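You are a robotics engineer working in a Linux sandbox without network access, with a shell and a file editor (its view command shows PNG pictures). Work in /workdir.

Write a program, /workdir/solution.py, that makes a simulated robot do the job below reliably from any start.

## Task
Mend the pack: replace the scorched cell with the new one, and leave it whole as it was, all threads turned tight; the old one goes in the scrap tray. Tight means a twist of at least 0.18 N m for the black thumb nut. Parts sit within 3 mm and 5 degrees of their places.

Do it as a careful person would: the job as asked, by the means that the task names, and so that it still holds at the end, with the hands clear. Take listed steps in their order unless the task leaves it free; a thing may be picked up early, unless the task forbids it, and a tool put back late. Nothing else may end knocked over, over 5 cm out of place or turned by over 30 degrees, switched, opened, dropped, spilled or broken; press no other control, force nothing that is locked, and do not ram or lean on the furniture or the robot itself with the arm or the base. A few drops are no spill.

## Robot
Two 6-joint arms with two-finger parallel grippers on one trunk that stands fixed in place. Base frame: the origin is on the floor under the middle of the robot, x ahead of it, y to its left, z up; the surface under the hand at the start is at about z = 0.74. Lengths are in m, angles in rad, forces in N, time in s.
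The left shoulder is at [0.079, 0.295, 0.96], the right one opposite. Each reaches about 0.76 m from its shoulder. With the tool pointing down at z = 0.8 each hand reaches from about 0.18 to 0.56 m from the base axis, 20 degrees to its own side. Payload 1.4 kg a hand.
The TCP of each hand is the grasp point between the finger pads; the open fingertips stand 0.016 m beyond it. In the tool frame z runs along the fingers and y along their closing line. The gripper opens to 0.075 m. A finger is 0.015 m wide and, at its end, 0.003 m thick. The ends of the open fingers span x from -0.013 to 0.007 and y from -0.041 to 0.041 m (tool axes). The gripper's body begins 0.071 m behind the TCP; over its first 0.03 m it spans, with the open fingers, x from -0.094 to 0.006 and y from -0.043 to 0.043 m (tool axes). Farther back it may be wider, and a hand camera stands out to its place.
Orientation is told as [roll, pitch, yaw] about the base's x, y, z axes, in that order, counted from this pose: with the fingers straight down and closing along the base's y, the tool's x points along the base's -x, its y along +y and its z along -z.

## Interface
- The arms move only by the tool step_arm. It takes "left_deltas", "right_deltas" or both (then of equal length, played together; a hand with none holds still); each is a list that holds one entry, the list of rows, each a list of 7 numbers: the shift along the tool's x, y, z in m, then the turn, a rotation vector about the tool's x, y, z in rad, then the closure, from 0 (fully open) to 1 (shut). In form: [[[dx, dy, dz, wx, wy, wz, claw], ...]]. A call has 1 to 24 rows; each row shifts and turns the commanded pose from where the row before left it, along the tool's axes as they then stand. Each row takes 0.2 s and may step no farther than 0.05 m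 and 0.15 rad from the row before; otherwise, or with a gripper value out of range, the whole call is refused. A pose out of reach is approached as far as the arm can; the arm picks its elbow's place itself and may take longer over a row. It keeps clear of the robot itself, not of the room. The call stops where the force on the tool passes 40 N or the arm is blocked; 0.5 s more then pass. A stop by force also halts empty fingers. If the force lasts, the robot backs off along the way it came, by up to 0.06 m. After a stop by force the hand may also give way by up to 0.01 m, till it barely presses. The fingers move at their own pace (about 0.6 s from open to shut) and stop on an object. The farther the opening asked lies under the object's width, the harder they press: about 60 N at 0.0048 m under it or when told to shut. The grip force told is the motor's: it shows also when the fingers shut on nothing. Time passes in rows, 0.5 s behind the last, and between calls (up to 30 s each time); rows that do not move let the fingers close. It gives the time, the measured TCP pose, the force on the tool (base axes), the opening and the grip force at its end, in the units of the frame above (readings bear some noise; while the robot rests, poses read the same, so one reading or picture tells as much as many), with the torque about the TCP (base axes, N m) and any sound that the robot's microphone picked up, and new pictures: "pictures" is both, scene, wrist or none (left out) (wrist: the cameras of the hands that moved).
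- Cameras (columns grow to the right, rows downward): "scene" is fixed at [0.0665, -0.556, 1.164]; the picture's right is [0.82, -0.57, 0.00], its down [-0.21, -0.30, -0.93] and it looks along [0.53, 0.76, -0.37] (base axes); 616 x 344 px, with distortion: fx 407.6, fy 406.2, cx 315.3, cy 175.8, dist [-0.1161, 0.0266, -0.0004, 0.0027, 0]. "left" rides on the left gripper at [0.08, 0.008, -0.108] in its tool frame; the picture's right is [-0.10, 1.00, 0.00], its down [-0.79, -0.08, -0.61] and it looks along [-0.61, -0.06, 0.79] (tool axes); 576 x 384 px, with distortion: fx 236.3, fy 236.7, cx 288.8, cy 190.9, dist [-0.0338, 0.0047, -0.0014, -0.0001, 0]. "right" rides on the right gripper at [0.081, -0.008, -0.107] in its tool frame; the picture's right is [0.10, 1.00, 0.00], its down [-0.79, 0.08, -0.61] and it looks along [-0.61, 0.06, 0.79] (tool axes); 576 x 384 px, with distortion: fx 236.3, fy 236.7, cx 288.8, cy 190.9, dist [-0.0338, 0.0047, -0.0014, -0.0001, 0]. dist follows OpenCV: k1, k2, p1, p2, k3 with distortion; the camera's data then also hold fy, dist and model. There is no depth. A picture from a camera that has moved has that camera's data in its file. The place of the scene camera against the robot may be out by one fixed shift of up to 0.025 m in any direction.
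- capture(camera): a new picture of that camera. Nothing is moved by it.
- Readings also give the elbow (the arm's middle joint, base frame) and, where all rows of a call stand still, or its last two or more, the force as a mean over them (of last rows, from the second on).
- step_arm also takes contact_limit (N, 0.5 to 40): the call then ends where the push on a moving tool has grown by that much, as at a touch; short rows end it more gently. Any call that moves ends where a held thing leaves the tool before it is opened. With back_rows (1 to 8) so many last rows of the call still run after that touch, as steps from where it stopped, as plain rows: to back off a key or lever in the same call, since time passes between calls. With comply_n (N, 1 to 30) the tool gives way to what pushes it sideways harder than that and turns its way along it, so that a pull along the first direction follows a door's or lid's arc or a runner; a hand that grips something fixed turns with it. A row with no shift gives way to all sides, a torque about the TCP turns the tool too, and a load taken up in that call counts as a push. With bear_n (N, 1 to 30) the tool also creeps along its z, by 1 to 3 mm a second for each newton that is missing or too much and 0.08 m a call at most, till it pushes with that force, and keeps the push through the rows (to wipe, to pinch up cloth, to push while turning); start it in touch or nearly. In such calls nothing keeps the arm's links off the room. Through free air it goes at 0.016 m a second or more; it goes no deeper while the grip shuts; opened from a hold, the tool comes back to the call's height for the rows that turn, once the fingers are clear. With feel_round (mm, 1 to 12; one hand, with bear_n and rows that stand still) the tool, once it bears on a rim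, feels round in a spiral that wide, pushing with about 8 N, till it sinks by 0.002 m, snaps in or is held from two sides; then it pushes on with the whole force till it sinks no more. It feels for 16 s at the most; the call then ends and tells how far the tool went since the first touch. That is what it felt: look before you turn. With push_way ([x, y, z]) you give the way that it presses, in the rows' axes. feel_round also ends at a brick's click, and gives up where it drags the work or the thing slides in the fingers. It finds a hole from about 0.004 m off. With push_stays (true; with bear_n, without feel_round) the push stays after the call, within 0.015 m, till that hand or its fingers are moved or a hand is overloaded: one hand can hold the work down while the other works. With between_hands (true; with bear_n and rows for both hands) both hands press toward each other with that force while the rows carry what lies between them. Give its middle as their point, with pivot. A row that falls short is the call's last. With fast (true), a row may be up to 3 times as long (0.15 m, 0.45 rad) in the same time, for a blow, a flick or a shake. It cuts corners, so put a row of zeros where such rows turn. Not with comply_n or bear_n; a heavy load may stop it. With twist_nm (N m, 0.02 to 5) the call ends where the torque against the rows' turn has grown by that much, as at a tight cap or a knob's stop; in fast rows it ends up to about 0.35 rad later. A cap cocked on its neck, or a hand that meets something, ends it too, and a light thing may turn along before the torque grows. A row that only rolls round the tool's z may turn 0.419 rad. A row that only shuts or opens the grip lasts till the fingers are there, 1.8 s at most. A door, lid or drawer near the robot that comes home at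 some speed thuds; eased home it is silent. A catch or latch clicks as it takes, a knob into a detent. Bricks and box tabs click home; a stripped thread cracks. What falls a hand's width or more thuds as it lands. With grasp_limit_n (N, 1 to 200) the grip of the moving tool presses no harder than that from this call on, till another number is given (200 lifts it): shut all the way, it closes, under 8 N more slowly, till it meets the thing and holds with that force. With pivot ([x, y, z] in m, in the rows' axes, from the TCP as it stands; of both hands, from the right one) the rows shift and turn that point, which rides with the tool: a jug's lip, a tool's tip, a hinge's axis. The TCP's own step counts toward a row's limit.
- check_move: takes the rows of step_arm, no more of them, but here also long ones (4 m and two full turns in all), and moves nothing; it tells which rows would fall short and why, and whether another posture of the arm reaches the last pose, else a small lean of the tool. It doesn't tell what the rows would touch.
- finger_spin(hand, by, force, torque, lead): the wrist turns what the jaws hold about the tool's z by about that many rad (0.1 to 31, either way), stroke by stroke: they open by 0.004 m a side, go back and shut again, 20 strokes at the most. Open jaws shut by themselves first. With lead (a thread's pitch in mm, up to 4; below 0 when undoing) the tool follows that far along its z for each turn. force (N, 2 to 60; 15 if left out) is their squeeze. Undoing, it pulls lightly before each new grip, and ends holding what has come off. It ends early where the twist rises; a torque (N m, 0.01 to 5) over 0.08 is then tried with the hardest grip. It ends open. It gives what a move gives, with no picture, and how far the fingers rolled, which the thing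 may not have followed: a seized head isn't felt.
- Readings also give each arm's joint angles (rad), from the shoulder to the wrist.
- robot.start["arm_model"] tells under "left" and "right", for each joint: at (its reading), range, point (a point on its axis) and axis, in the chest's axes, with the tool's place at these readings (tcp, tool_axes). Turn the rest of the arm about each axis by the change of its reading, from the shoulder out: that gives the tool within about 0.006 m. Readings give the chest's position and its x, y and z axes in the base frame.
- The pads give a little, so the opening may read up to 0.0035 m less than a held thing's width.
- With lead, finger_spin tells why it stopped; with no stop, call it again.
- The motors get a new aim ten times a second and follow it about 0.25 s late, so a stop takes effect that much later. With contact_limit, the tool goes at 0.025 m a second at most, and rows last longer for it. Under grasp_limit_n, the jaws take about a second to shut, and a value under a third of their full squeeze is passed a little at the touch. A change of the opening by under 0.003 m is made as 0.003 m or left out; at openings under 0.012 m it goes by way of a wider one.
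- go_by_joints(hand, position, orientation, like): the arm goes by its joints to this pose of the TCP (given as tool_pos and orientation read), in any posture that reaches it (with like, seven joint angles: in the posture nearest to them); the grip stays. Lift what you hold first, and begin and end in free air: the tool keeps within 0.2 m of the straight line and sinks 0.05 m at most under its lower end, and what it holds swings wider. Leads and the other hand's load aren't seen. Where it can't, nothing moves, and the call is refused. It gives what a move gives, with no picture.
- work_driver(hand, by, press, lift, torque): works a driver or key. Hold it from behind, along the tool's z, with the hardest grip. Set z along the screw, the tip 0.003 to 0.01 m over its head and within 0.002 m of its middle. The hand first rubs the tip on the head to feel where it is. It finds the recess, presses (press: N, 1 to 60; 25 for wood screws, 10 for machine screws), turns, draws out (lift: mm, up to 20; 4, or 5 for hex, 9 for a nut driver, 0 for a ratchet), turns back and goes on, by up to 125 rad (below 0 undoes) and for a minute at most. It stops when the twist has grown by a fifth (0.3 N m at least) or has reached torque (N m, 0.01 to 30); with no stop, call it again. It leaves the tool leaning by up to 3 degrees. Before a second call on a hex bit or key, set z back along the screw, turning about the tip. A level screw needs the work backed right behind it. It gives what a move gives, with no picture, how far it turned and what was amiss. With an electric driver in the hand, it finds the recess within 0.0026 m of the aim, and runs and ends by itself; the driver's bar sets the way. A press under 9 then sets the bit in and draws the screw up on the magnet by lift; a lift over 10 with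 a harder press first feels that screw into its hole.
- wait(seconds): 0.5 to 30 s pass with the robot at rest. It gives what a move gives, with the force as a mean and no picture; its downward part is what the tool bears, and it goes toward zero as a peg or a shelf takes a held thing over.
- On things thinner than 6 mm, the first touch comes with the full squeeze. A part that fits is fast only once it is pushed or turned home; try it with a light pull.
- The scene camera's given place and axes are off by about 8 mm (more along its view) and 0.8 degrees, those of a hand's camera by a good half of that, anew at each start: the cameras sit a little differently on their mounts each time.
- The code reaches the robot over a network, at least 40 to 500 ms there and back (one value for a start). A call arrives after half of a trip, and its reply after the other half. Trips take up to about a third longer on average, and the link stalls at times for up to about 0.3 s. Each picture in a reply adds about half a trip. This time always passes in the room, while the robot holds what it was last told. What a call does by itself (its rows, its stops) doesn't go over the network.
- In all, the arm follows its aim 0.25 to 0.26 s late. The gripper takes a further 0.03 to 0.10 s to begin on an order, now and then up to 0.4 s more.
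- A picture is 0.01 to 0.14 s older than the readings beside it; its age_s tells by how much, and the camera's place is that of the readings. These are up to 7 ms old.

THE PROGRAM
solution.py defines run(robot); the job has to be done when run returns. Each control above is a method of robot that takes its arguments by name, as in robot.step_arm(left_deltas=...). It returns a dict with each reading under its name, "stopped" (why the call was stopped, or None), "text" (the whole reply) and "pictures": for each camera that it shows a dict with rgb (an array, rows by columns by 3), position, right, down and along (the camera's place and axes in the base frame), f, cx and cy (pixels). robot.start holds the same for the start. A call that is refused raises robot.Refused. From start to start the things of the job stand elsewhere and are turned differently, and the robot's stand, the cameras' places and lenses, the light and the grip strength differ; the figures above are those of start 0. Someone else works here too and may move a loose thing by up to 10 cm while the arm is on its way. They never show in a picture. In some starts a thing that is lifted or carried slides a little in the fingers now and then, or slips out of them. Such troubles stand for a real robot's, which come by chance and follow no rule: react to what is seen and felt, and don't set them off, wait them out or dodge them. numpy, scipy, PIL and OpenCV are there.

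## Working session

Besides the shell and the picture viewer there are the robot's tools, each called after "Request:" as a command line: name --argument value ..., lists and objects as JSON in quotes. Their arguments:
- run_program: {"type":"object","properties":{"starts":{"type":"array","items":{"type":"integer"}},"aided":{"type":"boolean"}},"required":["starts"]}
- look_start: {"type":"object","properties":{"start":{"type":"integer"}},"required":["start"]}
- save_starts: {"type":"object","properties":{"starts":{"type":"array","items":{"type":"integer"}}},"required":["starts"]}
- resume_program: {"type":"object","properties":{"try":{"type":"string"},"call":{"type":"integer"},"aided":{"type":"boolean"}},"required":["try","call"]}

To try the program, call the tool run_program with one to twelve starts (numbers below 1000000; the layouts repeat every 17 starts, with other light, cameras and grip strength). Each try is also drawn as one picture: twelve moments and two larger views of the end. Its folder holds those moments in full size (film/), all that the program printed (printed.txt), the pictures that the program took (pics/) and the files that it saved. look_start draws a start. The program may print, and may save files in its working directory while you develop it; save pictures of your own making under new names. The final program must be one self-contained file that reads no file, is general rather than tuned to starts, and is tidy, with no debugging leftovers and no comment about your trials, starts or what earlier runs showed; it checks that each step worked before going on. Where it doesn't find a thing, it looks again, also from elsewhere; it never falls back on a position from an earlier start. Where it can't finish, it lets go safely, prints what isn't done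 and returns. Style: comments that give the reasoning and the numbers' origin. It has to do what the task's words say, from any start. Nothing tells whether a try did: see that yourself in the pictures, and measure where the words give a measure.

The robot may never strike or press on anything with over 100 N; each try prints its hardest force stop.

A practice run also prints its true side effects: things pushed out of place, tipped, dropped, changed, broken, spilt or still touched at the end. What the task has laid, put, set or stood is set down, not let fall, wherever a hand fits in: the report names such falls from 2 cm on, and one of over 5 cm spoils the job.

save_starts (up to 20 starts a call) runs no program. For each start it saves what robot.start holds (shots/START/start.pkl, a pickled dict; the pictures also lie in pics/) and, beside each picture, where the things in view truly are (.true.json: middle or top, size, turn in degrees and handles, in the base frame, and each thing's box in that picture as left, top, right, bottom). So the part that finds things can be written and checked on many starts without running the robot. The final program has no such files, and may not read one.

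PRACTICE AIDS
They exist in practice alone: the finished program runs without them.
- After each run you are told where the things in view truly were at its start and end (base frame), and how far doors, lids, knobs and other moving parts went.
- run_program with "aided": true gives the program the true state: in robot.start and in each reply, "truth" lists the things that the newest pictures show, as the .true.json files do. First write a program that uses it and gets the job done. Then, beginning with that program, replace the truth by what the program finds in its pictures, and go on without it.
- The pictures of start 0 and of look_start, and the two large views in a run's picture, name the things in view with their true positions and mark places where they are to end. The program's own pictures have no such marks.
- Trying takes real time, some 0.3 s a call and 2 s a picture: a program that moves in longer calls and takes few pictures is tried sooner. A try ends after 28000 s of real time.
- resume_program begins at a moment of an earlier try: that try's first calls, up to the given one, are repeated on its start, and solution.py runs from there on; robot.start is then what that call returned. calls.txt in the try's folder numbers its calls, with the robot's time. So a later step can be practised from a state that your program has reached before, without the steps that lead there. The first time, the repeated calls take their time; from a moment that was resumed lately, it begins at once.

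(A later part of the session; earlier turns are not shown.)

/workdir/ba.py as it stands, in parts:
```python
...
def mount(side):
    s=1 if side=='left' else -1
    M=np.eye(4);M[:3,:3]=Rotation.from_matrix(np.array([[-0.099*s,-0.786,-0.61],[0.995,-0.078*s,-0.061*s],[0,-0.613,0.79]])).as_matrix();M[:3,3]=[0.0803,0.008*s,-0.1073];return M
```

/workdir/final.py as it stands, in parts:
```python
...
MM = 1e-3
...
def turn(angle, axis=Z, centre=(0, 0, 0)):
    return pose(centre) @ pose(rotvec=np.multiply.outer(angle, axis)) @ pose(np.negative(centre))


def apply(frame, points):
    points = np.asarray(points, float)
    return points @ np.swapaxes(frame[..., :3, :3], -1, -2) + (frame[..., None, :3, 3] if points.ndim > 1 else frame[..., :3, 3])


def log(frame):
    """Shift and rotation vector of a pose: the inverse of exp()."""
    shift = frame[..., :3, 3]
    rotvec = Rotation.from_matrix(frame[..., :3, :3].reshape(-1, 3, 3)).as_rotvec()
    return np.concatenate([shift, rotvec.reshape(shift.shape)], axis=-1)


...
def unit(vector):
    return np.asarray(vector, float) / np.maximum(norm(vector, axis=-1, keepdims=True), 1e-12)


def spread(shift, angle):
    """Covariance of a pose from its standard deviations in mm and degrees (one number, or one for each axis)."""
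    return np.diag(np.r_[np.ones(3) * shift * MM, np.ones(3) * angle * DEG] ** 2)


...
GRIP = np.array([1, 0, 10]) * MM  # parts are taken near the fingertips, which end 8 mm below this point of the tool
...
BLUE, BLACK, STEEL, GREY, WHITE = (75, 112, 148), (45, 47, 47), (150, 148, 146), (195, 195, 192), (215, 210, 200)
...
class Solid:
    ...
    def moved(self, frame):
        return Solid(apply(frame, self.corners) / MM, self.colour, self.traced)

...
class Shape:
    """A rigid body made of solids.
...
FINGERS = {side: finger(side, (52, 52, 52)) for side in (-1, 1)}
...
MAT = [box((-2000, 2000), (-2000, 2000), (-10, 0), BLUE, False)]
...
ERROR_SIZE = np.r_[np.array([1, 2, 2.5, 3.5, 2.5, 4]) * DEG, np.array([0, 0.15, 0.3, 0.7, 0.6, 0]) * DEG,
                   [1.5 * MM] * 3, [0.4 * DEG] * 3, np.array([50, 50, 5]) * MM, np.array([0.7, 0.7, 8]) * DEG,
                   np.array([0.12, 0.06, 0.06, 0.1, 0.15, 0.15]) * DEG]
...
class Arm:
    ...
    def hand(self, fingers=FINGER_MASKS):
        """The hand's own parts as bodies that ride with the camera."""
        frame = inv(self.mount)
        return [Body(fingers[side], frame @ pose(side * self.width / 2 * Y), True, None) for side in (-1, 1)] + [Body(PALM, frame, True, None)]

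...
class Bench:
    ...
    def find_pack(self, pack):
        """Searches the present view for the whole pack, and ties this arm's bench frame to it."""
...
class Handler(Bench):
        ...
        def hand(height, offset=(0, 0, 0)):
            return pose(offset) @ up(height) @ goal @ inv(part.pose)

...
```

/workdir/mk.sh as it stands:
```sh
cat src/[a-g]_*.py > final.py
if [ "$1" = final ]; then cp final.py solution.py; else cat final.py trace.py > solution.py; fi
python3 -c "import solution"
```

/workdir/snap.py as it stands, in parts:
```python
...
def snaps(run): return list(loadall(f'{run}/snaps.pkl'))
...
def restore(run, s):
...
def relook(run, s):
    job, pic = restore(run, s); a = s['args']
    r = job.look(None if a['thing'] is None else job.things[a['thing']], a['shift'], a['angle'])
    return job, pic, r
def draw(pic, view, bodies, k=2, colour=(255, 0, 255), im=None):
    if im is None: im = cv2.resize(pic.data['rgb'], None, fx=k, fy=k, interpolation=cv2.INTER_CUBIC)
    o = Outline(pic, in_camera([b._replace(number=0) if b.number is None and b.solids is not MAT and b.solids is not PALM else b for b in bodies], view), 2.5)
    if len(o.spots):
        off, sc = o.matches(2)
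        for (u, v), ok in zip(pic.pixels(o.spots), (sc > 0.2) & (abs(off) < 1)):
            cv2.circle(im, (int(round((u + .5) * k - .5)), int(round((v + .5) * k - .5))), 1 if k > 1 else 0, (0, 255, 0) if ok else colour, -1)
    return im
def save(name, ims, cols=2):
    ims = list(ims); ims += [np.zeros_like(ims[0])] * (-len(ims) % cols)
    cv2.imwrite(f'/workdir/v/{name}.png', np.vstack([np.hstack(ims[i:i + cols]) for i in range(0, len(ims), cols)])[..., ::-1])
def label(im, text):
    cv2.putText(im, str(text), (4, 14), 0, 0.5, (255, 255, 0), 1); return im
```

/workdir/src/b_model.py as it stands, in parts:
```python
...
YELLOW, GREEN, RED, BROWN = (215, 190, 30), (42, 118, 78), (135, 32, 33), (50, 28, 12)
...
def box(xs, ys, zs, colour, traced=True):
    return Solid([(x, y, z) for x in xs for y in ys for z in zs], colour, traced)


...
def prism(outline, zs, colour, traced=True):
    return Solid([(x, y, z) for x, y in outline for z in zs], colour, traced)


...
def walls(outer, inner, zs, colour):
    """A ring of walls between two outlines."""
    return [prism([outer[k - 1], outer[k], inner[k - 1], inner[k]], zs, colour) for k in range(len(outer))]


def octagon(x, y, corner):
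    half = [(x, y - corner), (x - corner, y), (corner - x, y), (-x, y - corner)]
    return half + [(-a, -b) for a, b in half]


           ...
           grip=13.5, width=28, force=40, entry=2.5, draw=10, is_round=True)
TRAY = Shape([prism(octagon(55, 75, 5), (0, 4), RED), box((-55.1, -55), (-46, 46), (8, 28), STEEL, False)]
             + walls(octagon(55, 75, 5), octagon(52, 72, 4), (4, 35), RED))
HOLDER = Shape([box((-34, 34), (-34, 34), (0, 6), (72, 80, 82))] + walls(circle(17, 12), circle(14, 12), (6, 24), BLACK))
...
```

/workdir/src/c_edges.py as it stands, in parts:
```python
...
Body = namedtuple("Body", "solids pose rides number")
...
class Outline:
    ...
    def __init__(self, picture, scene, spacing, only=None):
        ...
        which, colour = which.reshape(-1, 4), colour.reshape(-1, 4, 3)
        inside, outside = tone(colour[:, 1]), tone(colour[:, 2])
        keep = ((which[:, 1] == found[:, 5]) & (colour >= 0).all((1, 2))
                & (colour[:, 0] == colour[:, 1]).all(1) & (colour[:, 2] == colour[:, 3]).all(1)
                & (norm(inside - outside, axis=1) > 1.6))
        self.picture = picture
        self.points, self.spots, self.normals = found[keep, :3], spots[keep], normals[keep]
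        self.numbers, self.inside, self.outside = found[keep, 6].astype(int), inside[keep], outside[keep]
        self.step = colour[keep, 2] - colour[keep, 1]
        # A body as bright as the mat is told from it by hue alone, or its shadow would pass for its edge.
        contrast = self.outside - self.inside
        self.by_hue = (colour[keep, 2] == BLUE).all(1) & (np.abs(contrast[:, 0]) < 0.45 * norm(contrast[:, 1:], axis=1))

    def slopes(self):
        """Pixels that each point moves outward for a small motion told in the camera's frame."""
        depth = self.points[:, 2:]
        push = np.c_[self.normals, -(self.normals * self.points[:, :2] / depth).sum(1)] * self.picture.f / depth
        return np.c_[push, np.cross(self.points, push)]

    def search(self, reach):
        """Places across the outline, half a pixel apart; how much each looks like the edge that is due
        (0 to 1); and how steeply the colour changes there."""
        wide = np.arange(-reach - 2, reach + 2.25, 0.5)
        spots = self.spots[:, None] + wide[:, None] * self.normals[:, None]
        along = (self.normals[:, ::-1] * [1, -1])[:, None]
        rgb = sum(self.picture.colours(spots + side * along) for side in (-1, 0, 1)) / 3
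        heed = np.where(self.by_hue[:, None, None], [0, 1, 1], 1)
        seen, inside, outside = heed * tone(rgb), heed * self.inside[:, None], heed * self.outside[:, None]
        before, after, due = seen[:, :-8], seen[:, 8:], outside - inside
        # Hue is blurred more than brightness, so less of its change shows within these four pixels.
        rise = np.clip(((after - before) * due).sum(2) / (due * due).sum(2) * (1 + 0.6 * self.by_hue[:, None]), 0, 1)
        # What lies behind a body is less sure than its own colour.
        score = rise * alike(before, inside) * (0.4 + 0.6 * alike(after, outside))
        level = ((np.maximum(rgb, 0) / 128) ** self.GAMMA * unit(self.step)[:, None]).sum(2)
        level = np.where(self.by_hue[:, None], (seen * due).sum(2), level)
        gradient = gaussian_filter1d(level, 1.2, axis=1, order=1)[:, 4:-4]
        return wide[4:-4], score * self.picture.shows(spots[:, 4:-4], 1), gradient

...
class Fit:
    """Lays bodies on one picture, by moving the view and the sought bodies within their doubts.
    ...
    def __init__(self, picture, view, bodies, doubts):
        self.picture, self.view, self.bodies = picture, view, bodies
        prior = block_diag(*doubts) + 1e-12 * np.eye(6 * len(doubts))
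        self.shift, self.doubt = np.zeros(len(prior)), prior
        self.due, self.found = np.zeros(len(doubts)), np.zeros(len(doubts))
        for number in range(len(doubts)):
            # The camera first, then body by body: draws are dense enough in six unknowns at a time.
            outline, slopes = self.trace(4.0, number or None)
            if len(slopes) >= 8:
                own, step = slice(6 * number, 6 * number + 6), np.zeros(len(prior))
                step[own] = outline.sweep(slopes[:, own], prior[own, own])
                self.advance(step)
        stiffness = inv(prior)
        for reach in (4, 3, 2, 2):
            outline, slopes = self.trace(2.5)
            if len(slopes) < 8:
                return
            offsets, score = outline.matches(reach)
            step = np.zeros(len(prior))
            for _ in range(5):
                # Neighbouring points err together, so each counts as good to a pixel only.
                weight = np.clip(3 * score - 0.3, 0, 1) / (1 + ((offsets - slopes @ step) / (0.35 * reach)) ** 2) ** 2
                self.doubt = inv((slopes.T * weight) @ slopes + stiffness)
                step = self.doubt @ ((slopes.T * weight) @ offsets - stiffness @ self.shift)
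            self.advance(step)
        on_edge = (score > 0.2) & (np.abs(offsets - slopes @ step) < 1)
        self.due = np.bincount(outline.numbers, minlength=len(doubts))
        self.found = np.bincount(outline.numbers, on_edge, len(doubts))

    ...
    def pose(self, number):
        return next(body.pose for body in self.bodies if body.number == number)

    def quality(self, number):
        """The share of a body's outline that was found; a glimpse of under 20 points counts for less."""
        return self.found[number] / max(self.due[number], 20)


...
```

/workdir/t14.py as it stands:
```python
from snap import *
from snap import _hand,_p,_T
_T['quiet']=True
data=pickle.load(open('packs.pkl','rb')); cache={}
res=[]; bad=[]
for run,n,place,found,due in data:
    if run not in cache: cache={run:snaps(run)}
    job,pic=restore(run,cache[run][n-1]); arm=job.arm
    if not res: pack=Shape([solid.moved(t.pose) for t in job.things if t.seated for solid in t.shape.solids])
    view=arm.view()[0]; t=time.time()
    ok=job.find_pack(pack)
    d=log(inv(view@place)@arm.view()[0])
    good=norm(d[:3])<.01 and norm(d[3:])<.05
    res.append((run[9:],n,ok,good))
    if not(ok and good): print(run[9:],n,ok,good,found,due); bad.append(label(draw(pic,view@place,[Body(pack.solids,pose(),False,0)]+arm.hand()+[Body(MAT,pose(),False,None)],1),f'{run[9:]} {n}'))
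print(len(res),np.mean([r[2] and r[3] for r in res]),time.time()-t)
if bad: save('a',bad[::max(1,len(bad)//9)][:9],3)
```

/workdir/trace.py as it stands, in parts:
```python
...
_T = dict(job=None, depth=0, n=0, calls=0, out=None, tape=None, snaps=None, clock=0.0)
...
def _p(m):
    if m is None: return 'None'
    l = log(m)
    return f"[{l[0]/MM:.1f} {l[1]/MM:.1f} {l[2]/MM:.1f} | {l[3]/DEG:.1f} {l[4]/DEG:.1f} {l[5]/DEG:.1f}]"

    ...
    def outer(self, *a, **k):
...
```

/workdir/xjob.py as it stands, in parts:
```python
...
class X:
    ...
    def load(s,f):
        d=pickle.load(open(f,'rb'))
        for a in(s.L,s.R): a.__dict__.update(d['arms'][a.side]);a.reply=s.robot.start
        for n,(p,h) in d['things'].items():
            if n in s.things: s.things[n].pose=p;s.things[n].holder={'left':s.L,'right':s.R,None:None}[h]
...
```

```bash
cd /workdir && export OMP_NUM_THREADS=1 OPENBLAS_NUM_THREADS=1; python3 - <<'E'
p='src/c_edges.py'; s=open(p).read()
old=s[s.index("        level = ((np.maximum(rgb, 0) / 128)"):s.index("        gradient = gaussian_filter1d(level")]
s=s.replace(old,"        level = (np.maximum(rgb, 0) ** self.GAMMA * unit(self.step)[:, None]).sum(2)\n")
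old=s[s.index("        self.step = colour[keep, 2] - colour[keep, 1]"):s.index("    def slopes(self):")]
new='''        # A body as bright as the mat is told from it by hue alone, or its shadow would pass for its edge.
        contrast, shade = self.outside - self.inside, unit(np.array(BLUE) ** self.GAMMA)
        self.by_hue = (colour[keep, 2] == BLUE).all(1) & (np.abs(contrast[:, 0]) < 0.45 * norm(contrast[:, 1:], axis=1))
        self.step = colour[keep, 2] ** self.GAMMA - colour[keep, 1] ** self.GAMMA
        self.step -= np.outer(self.step @ shade * self.by_hue, shade)

'''
s=s.replace(old,new)
open(p,'w').write(s)
E
sh mk.sh; python3 t23.py; python3 t20.py
```

```text
[]
(55, 75, 35, 5, 0) 0.63 73/153(-1.3,-1.4) 72/158(-0.7,-1.0) 85/140(-0.3,-1.9) 61/100(-0.2,-3.1) 81/141(-0.9,-0.8) 59/101(-0.3,-1.3) 132/152(-0.0,-2.1) 131/150(-0.7,-1.2) 97/153(-0.2,-2.4) 63/101(-0.4,-1.2)
(54, 74, 35, 5, 0) 0.69 93/149(-0.3,-2.2) 109/152(0.3,-1.9) 98/135(0.8,-1.5) 64/103(0.6,-3.9) 81/140(-0.4,-1.8) 69/100(0.9,-0.4) 93/150(1.9,-1.0) 140/149(-0.6,-0.3) 107/146(0.5,-2.8) 63/100(0.5,-0.2)
(53.5, 73.5, 35, 5, 0) 0.64 92/149(0.1,-2.4) 107/152(0.5,-2.1) 92/135(1.0,-0.9) 57/100(1.1,-4.0) 76/139(0.4,-2.3) 71/100(1.1,0.1) 91/151(2.4,-0.5) 99/147(-0.6,0.2) 98/147(0.8,-2.9) 69/103(0.9,0.3)
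(53, 73, 35, 5, 0) 0.60 76/147(0.5,-3.1) 96/150(1.0,-2.5) 78/134(1.4,-0.2) 62/102(1.8,-4.1) 73/136(0.7,-2.8) 68/101(1.3,0.6) 87/149(-2.4,-0.1) 84/148(-0.6,0.6) 88/144(1.5,-1.8) 65/100(1.4,0.8)
(54, 74, 35, 5, 1) 0.69 99/147(-0.3,-1.8) 106/150(0.1,-1.5) 96/135(0.4,-0.4) 63/102(0.7,-3.5) 78/139(-0.1,-1.8) 71/100(0.6,-0.4) 93/151(1.9,-1.0) 139/149(-0.6,-0.3) 106/148(0.3,-2.5) 69/102(0.4,-0.2)
(54, 74, 34, 5, 0) 0.68 100/150(0.6,-3.2) 112/152(1.1,-2.8) 98/136(1.5,-1.4) 59/101(1.8,-4.5) 86/141(0.8,-3.1) 72/102(1.7,-0.1) 92/150(2.2,-0.2) 124/148(-0.6,0.4) 105/149(1.5,-3.5) 68/104(1.4,0.0)
33 9 new 26.0 45 [-0.6 -0.0 1.1 | 0.0 0.5 -0.0] L 0.89 match [92. 24. 87.  0.] sizes [42.5  0.9  2.1  0. ] strange 0.94 mat 0.06
33 12 new 57.0 63 [-0.2 0.2 1.3 | 0.0 0.2 0.0] L 0.87 match [ 90.  67. 100.   0.] sizes [40.8  0.8  1.5  0.3] strange 0.97 mat 0.02
33 14 new 29.0 55 [0.0 0.0 1.2 | 0.0 -0.2 -0.0] L 0.64 match [86. 86. 83.  4.] sizes [36.   1.3  0.5  4.3] strange 0.96 mat 0.03
56 11 new 67.0 73 [-0.2 -0.2 0.1 | 0.0 0.3 0.0] L 0.86 match [ 94. 100.  56.   0.] sizes [41.1  0.3  3.3  0.1] strange 0.96 mat 0.04
17 12 new 43.0 44 [0.4 1.1 0.1 | 0.1 0.2 0.0] L 0.76 match [ 90.  54. 100.  28.] sizes [31.   2.   1.3  6.2] strange 0.97 mat 0.03
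17 9 scrap 78.0 116 [-0.6 -1.3 -0.2 | -0.2 0.0 0.2] L 0.54 match [61. 46.] sizes [50.3  5.8] strange 0.91 mat 0.09
17 12 cell h 67.0 73 [2.0 2.5 0.1 | 0.3 0.1 0.6] L 0.86 match [99. 82.] sizes [ 7.6 39. ] strange 0.84 mat 0.16
33 14 cell h 86.0 93 [-0.0 -1.7 -0.0 | 0.6 -0.2 -0.6] L 0.87 match [100.  90.] sizes [ 7.  37.5] strange 0.86 mat 0.14
56 12 cell h 70.0 75 [1.8 2.6 0.0 | 0.0 -0.0 0.5] L 0.84 match [100.  80.] sizes [ 7.5 39. ] strange 0.84 mat 0.16
```

```bash
cd /workdir && export OMP_NUM_THREADS=1 OPENBLAS_NUM_THREADS=1; python3 - <<'E'
p='src/c_edges.py'; s=open(p).read()
s=s.replace("(np.abs(offsets - slopes @ step) < 1)","(np.abs(offsets - slopes @ step) < 1 + 0.6 * outline.by_hue)")
open(p,'w').write(s)
p='src/b_model.py'; s=open(p).read()
s=s.replace("prism(octagon(55, 75, 5), (0, 4), RED), box((-55.1, -55),","prism(octagon(54.5, 74.5, 5), (0, 4), RED), box((-54.6, -54.5),").replace("walls(octagon(55, 75, 5)","walls(octagon(54.5, 74.5, 5)")
open(p,'w').write(s)
E
sh mk.sh; python3 t20.py | cut -c1-60; time python3 t16.py 0
```

```text
33 9 new 38.0 45 [-0.6 -0.0 1.1 | 0.0 0.5 -0.0] L 0.89 match
33 12 new 58.0 63 [-0.2 0.2 1.3 | 0.0 0.2 0.0] L 0.87 match 
33 14 new 29.0 55 [0.0 0.0 1.2 | 0.0 -0.2 -0.0] L 0.64 match
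56 11 new 67.0 73 [-0.2 -0.2 0.1 | 0.0 0.3 0.0] L 0.86 match
17 12 new 43.0 44 [0.4 1.1 0.1 | 0.1 0.2 0.0] L 0.76 match [
17 9 scrap 103.0 144 [-0.3 -1.8 -0.1 | 0.0 0.1 -0.1] L 0.63 
17 12 cell h 73.0 73 [2.0 2.5 0.1 | 0.3 0.1 0.6] L 0.86 matc
33 14 cell h 89.0 93 [-0.0 -1.7 -0.0 | 0.6 -0.2 -0.6] L 0.87
56 12 cell h 75.0 75 [1.8 2.6 0.0 | 0.0 -0.0 0.5] L 0.84 mat
start116 t 71
    cell hol 5:49 . . 4:75 4:64 1:72 . . 5:41 5:36 BAD423#27:26 . . . 5:27 .
    scrap tr 4:58 3:50 BAD10#11:32 . 6:28 . 4:43 5:47 3:55 . . 3:46 2:41 2:72 . .
    new cell 1:54 . 1:66 . 1:57 1:31 1:63 . 1:63 . 1:40 . 1:68 . 1:58 1:49
start2 t 76
    cell hol 5:52 . . 3:74 3:69 2:81 . . 3:37 3:49 . . . . 7:37 .
    scrap tr 2:39 3:46 8:39 . . . 4:37 5:51 1:54 . . 3:40 1:37 4:67 . .
    new cell . . 0:70 . . 1:44 . . . . 2:39 . . 2:27 . 1:55
start33 t 77
    cell hol 6:62 . . 4:72 4:66 2:81 . . 2:32 BAD8#26:26 . . 6:34 . BAD8#31:33 BAD8#32:32
    scrap tr 3:38 2:39 1:27 . . . 4:37 4:51 2:53 . . 2:45 2:36 2:66 . .
    new cell 1:67 . . 2:67 . 1:35 1:41 . 2:40 1:64 2:28 . 1:38 . 3:30 1:39
start45 t 76
    cell hol 4:69 . . 3:71 3:72 3:78 . . 4:40 4:37 BAD419#27:26 . 6:27 . 6:37 .
    scrap tr 2:37 4:43 . . 7:27 . 4:37 6:49 3:56 . . 2:44 2:41 2:65 . .
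    new cell 2:32 . . 1:59 1:45 1:63 . . BAD31#25:33 3:39 1:31 . . BAD49#30:30 1:38 .
start76 t 83
    cell hol 3:52 . . 4:69 3:67 1:80 . . 3:34 3:37 . . 5:34 . 6:40 .
    scrap tr 7:46 3:45 2:32 . . . 4:40 5:44 1:42 . . 3:45 1:37 3:62 . .
    new cell 1:67 . . 2:67 3:58 1:38 . . 2:51 2:62 . . . . . 2:34
real	6m25.568s
user	6m8.975s
sys	0m16.387s
```

```bash
cd /workdir && export OMP_NUM_THREADS=1 OPENBLAS_NUM_THREADS=1; time timeout 570 python3 t14.py | tail -30
```

```text
start116 21 False False 85.0 107
start17 21 False False 92.0 122
start2 21 False False 84.0 106
start2 23 False False 187.0 222
start24 3 False False 231.0 311
start24 5 False False 169.0 241
start24 21 False False 166.0 224
start24 22 True False 399.0 530
start33 19 True False 203.0 270
start33 20 True False 144.0 181
start33 21 True False 105.0 128
start33 22 False False 174.0 292
start33 23 True False 279.0 340
start38 21 False False 106.0 144
start38 23 False False 223.0 268
start45 21 True False 124.0 153
start56 20 True False 135.0 168
start56 21 False False 33.0 33
start56 22 False False 187.0 284
start76 21 False False 81.0 96
start95 21 False False 109.0 131
start95 23 False False 199.0 241
120 0.8166666666666667 0.8990223407745361
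real	2m19.154s
user	2m16.748s
sys	0m2.331s
```

```bash
cd /workdir && export OMP_NUM_THREADS=1 OPENBLAS_NUM_THREADS=1; cat > t25.py <<'E'
from snap import *
from snap import _hand,_p,_T
_T['quiet']=True
data=pickle.load(open('packs.pkl','rb')); ims=[]; pack=None
for run,n,place,found,due in data:
    if (run[14:],n) not in [('24',22),('33',19),('33',20),('33',21),('33',23),('45',21),('56',20),('24',3),('24',5)]: continue
    job,pic=restore(run,snaps(run)[n-1]); arm=job.arm
    pack=pack or Shape([solid.moved(t.pose) for t in job.things if t.seated for solid in t.shape.solids])
    view=arm.view()[0]; ok=job.find_pack(pack)
    print(run,n,ok,_p(inv(view@place)@arm.view()[0]),_p(place))
    ims.append(label(draw(pic,arm.view()[0] if ok else view@place,[Body(pack.solids,pose(),False,0)]+arm.hand()+[Body(MAT,pose(),False,None)],1),f'{run[9:]} {n} {ok}'))
save('a',ims,3)
E
python3 t25.py
```

```text
runs/019_start24 3 False [19.9 -137.9 10.8 | 0.2 -2.1 -43.3] [-109.3 86.6 -8.8 | -0.2 2.1 43.3]
runs/019_start24 5 False [18.0 -131.6 0.6 | 1.0 -1.2 -43.4] [-103.5 83.2 -1.4 | -1.0 1.2 43.4]
runs/019_start24 22 True [25.2 -15.6 -28.9 | -0.9 5.2 -1.1] [-82.5 115.3 17.4 | 0.2 -3.2 45.3]
runs/019_start33 19 True [7.1 9.3 -5.9 | 0.8 0.1 1.2] [-65.4 239.3 -24.0 | -0.3 3.4 -1.1]
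runs/019_start33 20 True [15.5 21.4 -17.1 | 1.5 1.8 1.7] [-67.0 236.6 -26.8 | -0.8 3.4 -1.1]
runs/019_start33 21 True [17.1 33.9 -19.8 | 1.9 1.9 1.7] [-65.0 250.7 -12.3 | 0.9 3.5 -1.2]
runs/019_start33 23 True [6.4 7.6 -6.3 | 1.0 0.2 1.3] [-62.7 233.3 -22.6 | -0.6 3.3 -1.7]
runs/019_start45 21 True [17.1 27.6 -18.9 | 2.3 1.5 2.3] [-60.4 140.8 -17.9 | -1.1 1.7 -0.7]
runs/019_start56 20 True [12.8 8.7 -11.5 | -0.6 0.9 -0.4] [-14.4 239.1 24.8 | 5.1 0.2 0.1]
```

View /workdir/v/a.png

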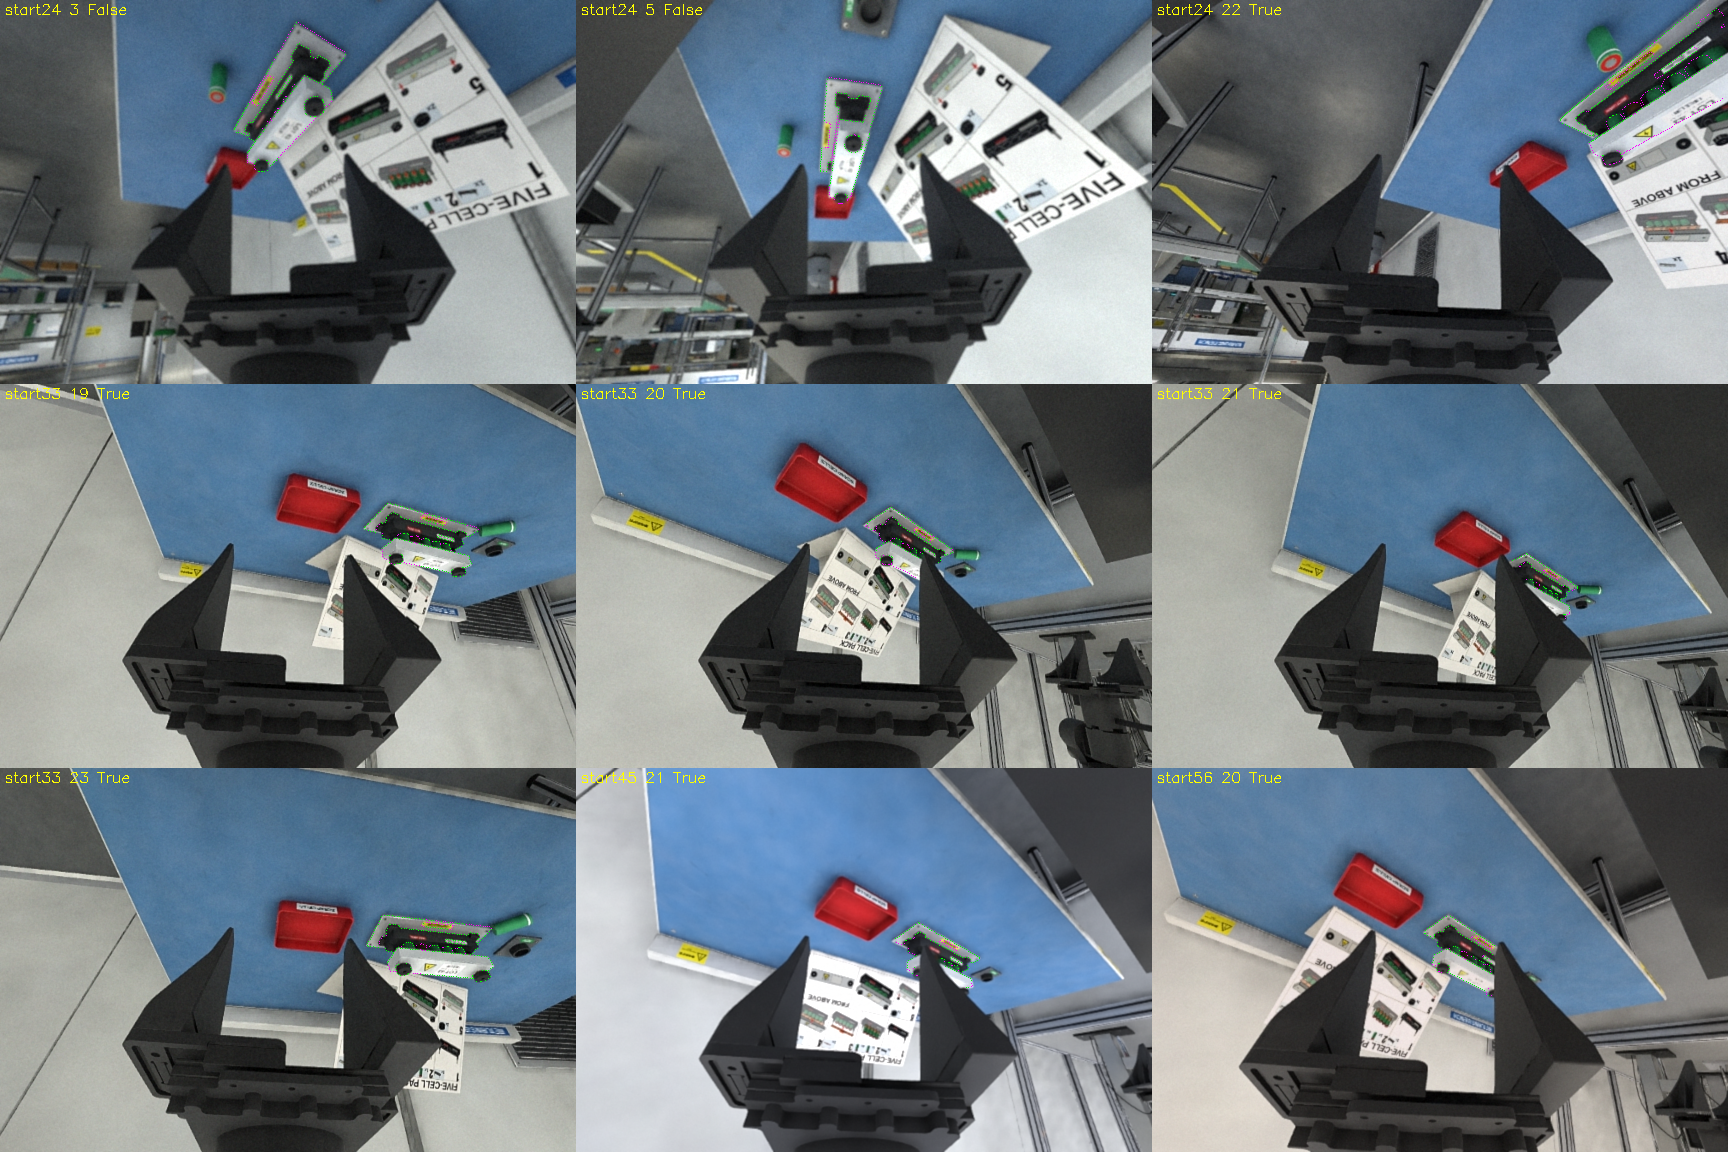

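```bash
cd /workdir && export OMP_NUM_THREADS=1 OPENBLAS_NUM_THREADS=1; cat > t26.py <<'E'
from snap import *
from snap import _hand,_p,_T
_T['quiet']=True
pack=None
for run in sorted(glob.glob('runs/019_*')):
    S=snaps(run)
    for base in (0,16):
        job,pic=restore(run,S[base]); m0=job.arm.mount.copy(); out=[]; ref=None; packs=[]
        for n in (1,2,9,13,15,14,12):
            job,pic=restore(run,S[base+n-1]); arm=job.arm; arm.mount=m0
            bodies = [Body(body.solids, arm.mount @ body.pose, False, 0) for body in arm.hand(FINGERS)]
            fit = Fit(pic, inv(arm.mount), bodies + [Body(MAT, turn(np.pi, X, Z / 2), True, None)], [spread((3, 3, 6), 0.3)])
            g=apply(fit.view,GRIP)/MM; ref=g if ref is None else ref
            out.append('%.2f(%.1f)'%(fit.quality(0),norm(g-ref)))
        pack=pack or Shape([solid.moved(t.pose) for t in job.things if t.seated for solid in t.shape.solids])
        for n in (9,10,12):
            job,pic,_=relook(run,S[base+n-1]); arm=job.arm; true=arm.view()[0]
            arm.error=arm.error*0; arm.doubt=np.diag(ERROR_SIZE**2)
            ok=job.find_pack(pack); d=log(inv(true)@arm.view()[0])
            packs.append('%s%.0f'%('ok' if ok else 'NO',norm(d[:3])/MM))
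        print(run[9:],arm.name[0],' '.join(out),' '.join(packs))
E
python3 t26.py
```

```text
start116 l 0.90(0.0) 0.94(0.0) 0.83(0.3) 0.88(0.1) 0.87(0.1) 0.72(0.3) 0.84(0.2) ok0 NO22 ok1
start116 r 0.94(0.0) 0.97(0.1) 0.78(0.0) 0.71(0.1) 0.85(0.1) 0.74(0.0) 0.84(0.1) ok0 ok0 ok0
start17 l 0.96(0.0) 0.96(0.0) 0.80(0.2) 0.88(0.0) 0.88(0.0) 0.80(0.3) 0.89(0.1) ok0 ok0 ok0
start17 r 0.96(0.0) 0.96(0.0) 0.82(0.1) 0.74(0.0) 0.83(0.0) 0.80(0.0) 0.81(0.1) ok1 ok0 ok1
start2 l 0.96(0.0) 0.96(0.0) 0.85(0.3) 0.88(0.1) 0.85(0.1) 0.74(0.1) 0.88(0.1) ok0 ok0 ok1
start2 r 0.97(0.0) 0.97(0.0) 0.88(0.0) 0.79(0.2) 0.79(0.0) 0.78(0.1) 0.84(0.1) ok0 ok0 ok0
start24 l 0.95(0.0) 0.90(0.1) 0.77(0.2) 0.55(0.2) 0.85(0.1) 0.80(0.4) 0.83(0.2) ok0 NO8 ok0
start24 r 0.42(0.0) 0.48(0.2) 0.79(0.1) 0.74(0.1) 0.61(0.1) 0.83(0.1) 0.83(0.1) ok1 NO24 ok1
start33 l 0.94(0.0) 0.92(0.1) 0.82(0.3) 0.87(0.1) 0.90(0.1) 0.71(0.4) 0.82(0.1) ok0 NO22 NO11
start33 r 0.86(0.0) 0.94(0.0) 0.75(0.4) 0.72(0.3) 0.76(0.0) 0.77(0.2) 0.81(0.1) ok0 NO15 ok1
start38 l 0.94(0.0) 0.90(0.0) 0.78(0.1) 0.88(0.1) 0.87(0.0) 0.80(0.2) 0.81(0.1) ok0 ok0 ok1
start38 r 0.91(0.0) 0.88(0.1) 0.86(0.1) 0.80(0.1) 0.89(0.0) 0.85(0.0) 0.87(0.0) ok1 NO23 ok1
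start45 l 0.87(0.0) 0.87(0.1) 0.88(0.2) 0.87(0.1) 0.89(0.1) 0.68(0.2) 0.82(0.0) ok2 ok0 ok1
start45 r 0.91(0.0) 0.95(0.1) 0.82(0.4) 0.75(0.3) 0.82(0.1) 0.74(0.2) 0.85(0.2) ok0 ok0 ok1
start56 l 0.97(0.0) 0.97(0.0) 0.80(0.1) 0.89(0.1) 0.87(0.1) 0.80(0.1) 0.90(0.1) ok0 ok1 ok1
start56 r 0.87(0.0) 0.96(0.1) 0.86(0.1) 0.77(0.1) 0.76(0.2) 0.70(0.1) 0.80(0.0) ok1 ok0 ok0
start76 l 0.96(0.0) 0.96(0.0) 0.75(0.1) 0.86(0.0) 0.86(0.1) 0.81(0.1) 0.91(0.1) ok2 ok1 ok1
start76 r 0.97(0.0) 0.97(0.1) 0.82(0.1) 0.79(0.1) 0.81(0.0) 0.75(0.1) 0.75(0.1) ok0 ok0 ok0
start95 l 0.97(0.0) 0.97(0.0) 0.84(0.1) 0.90(0.0) 0.85(0.0) 0.72(0.2) 0.88(0.1) ok0 ok0 ok1
start95 r 0.96(0.0) 0.93(0.0) 0.82(0.0) 0.73(0.1) 0.80(0.1) 0.74(0.1) 0.82(0.0) ok1 ok0 ok1
```

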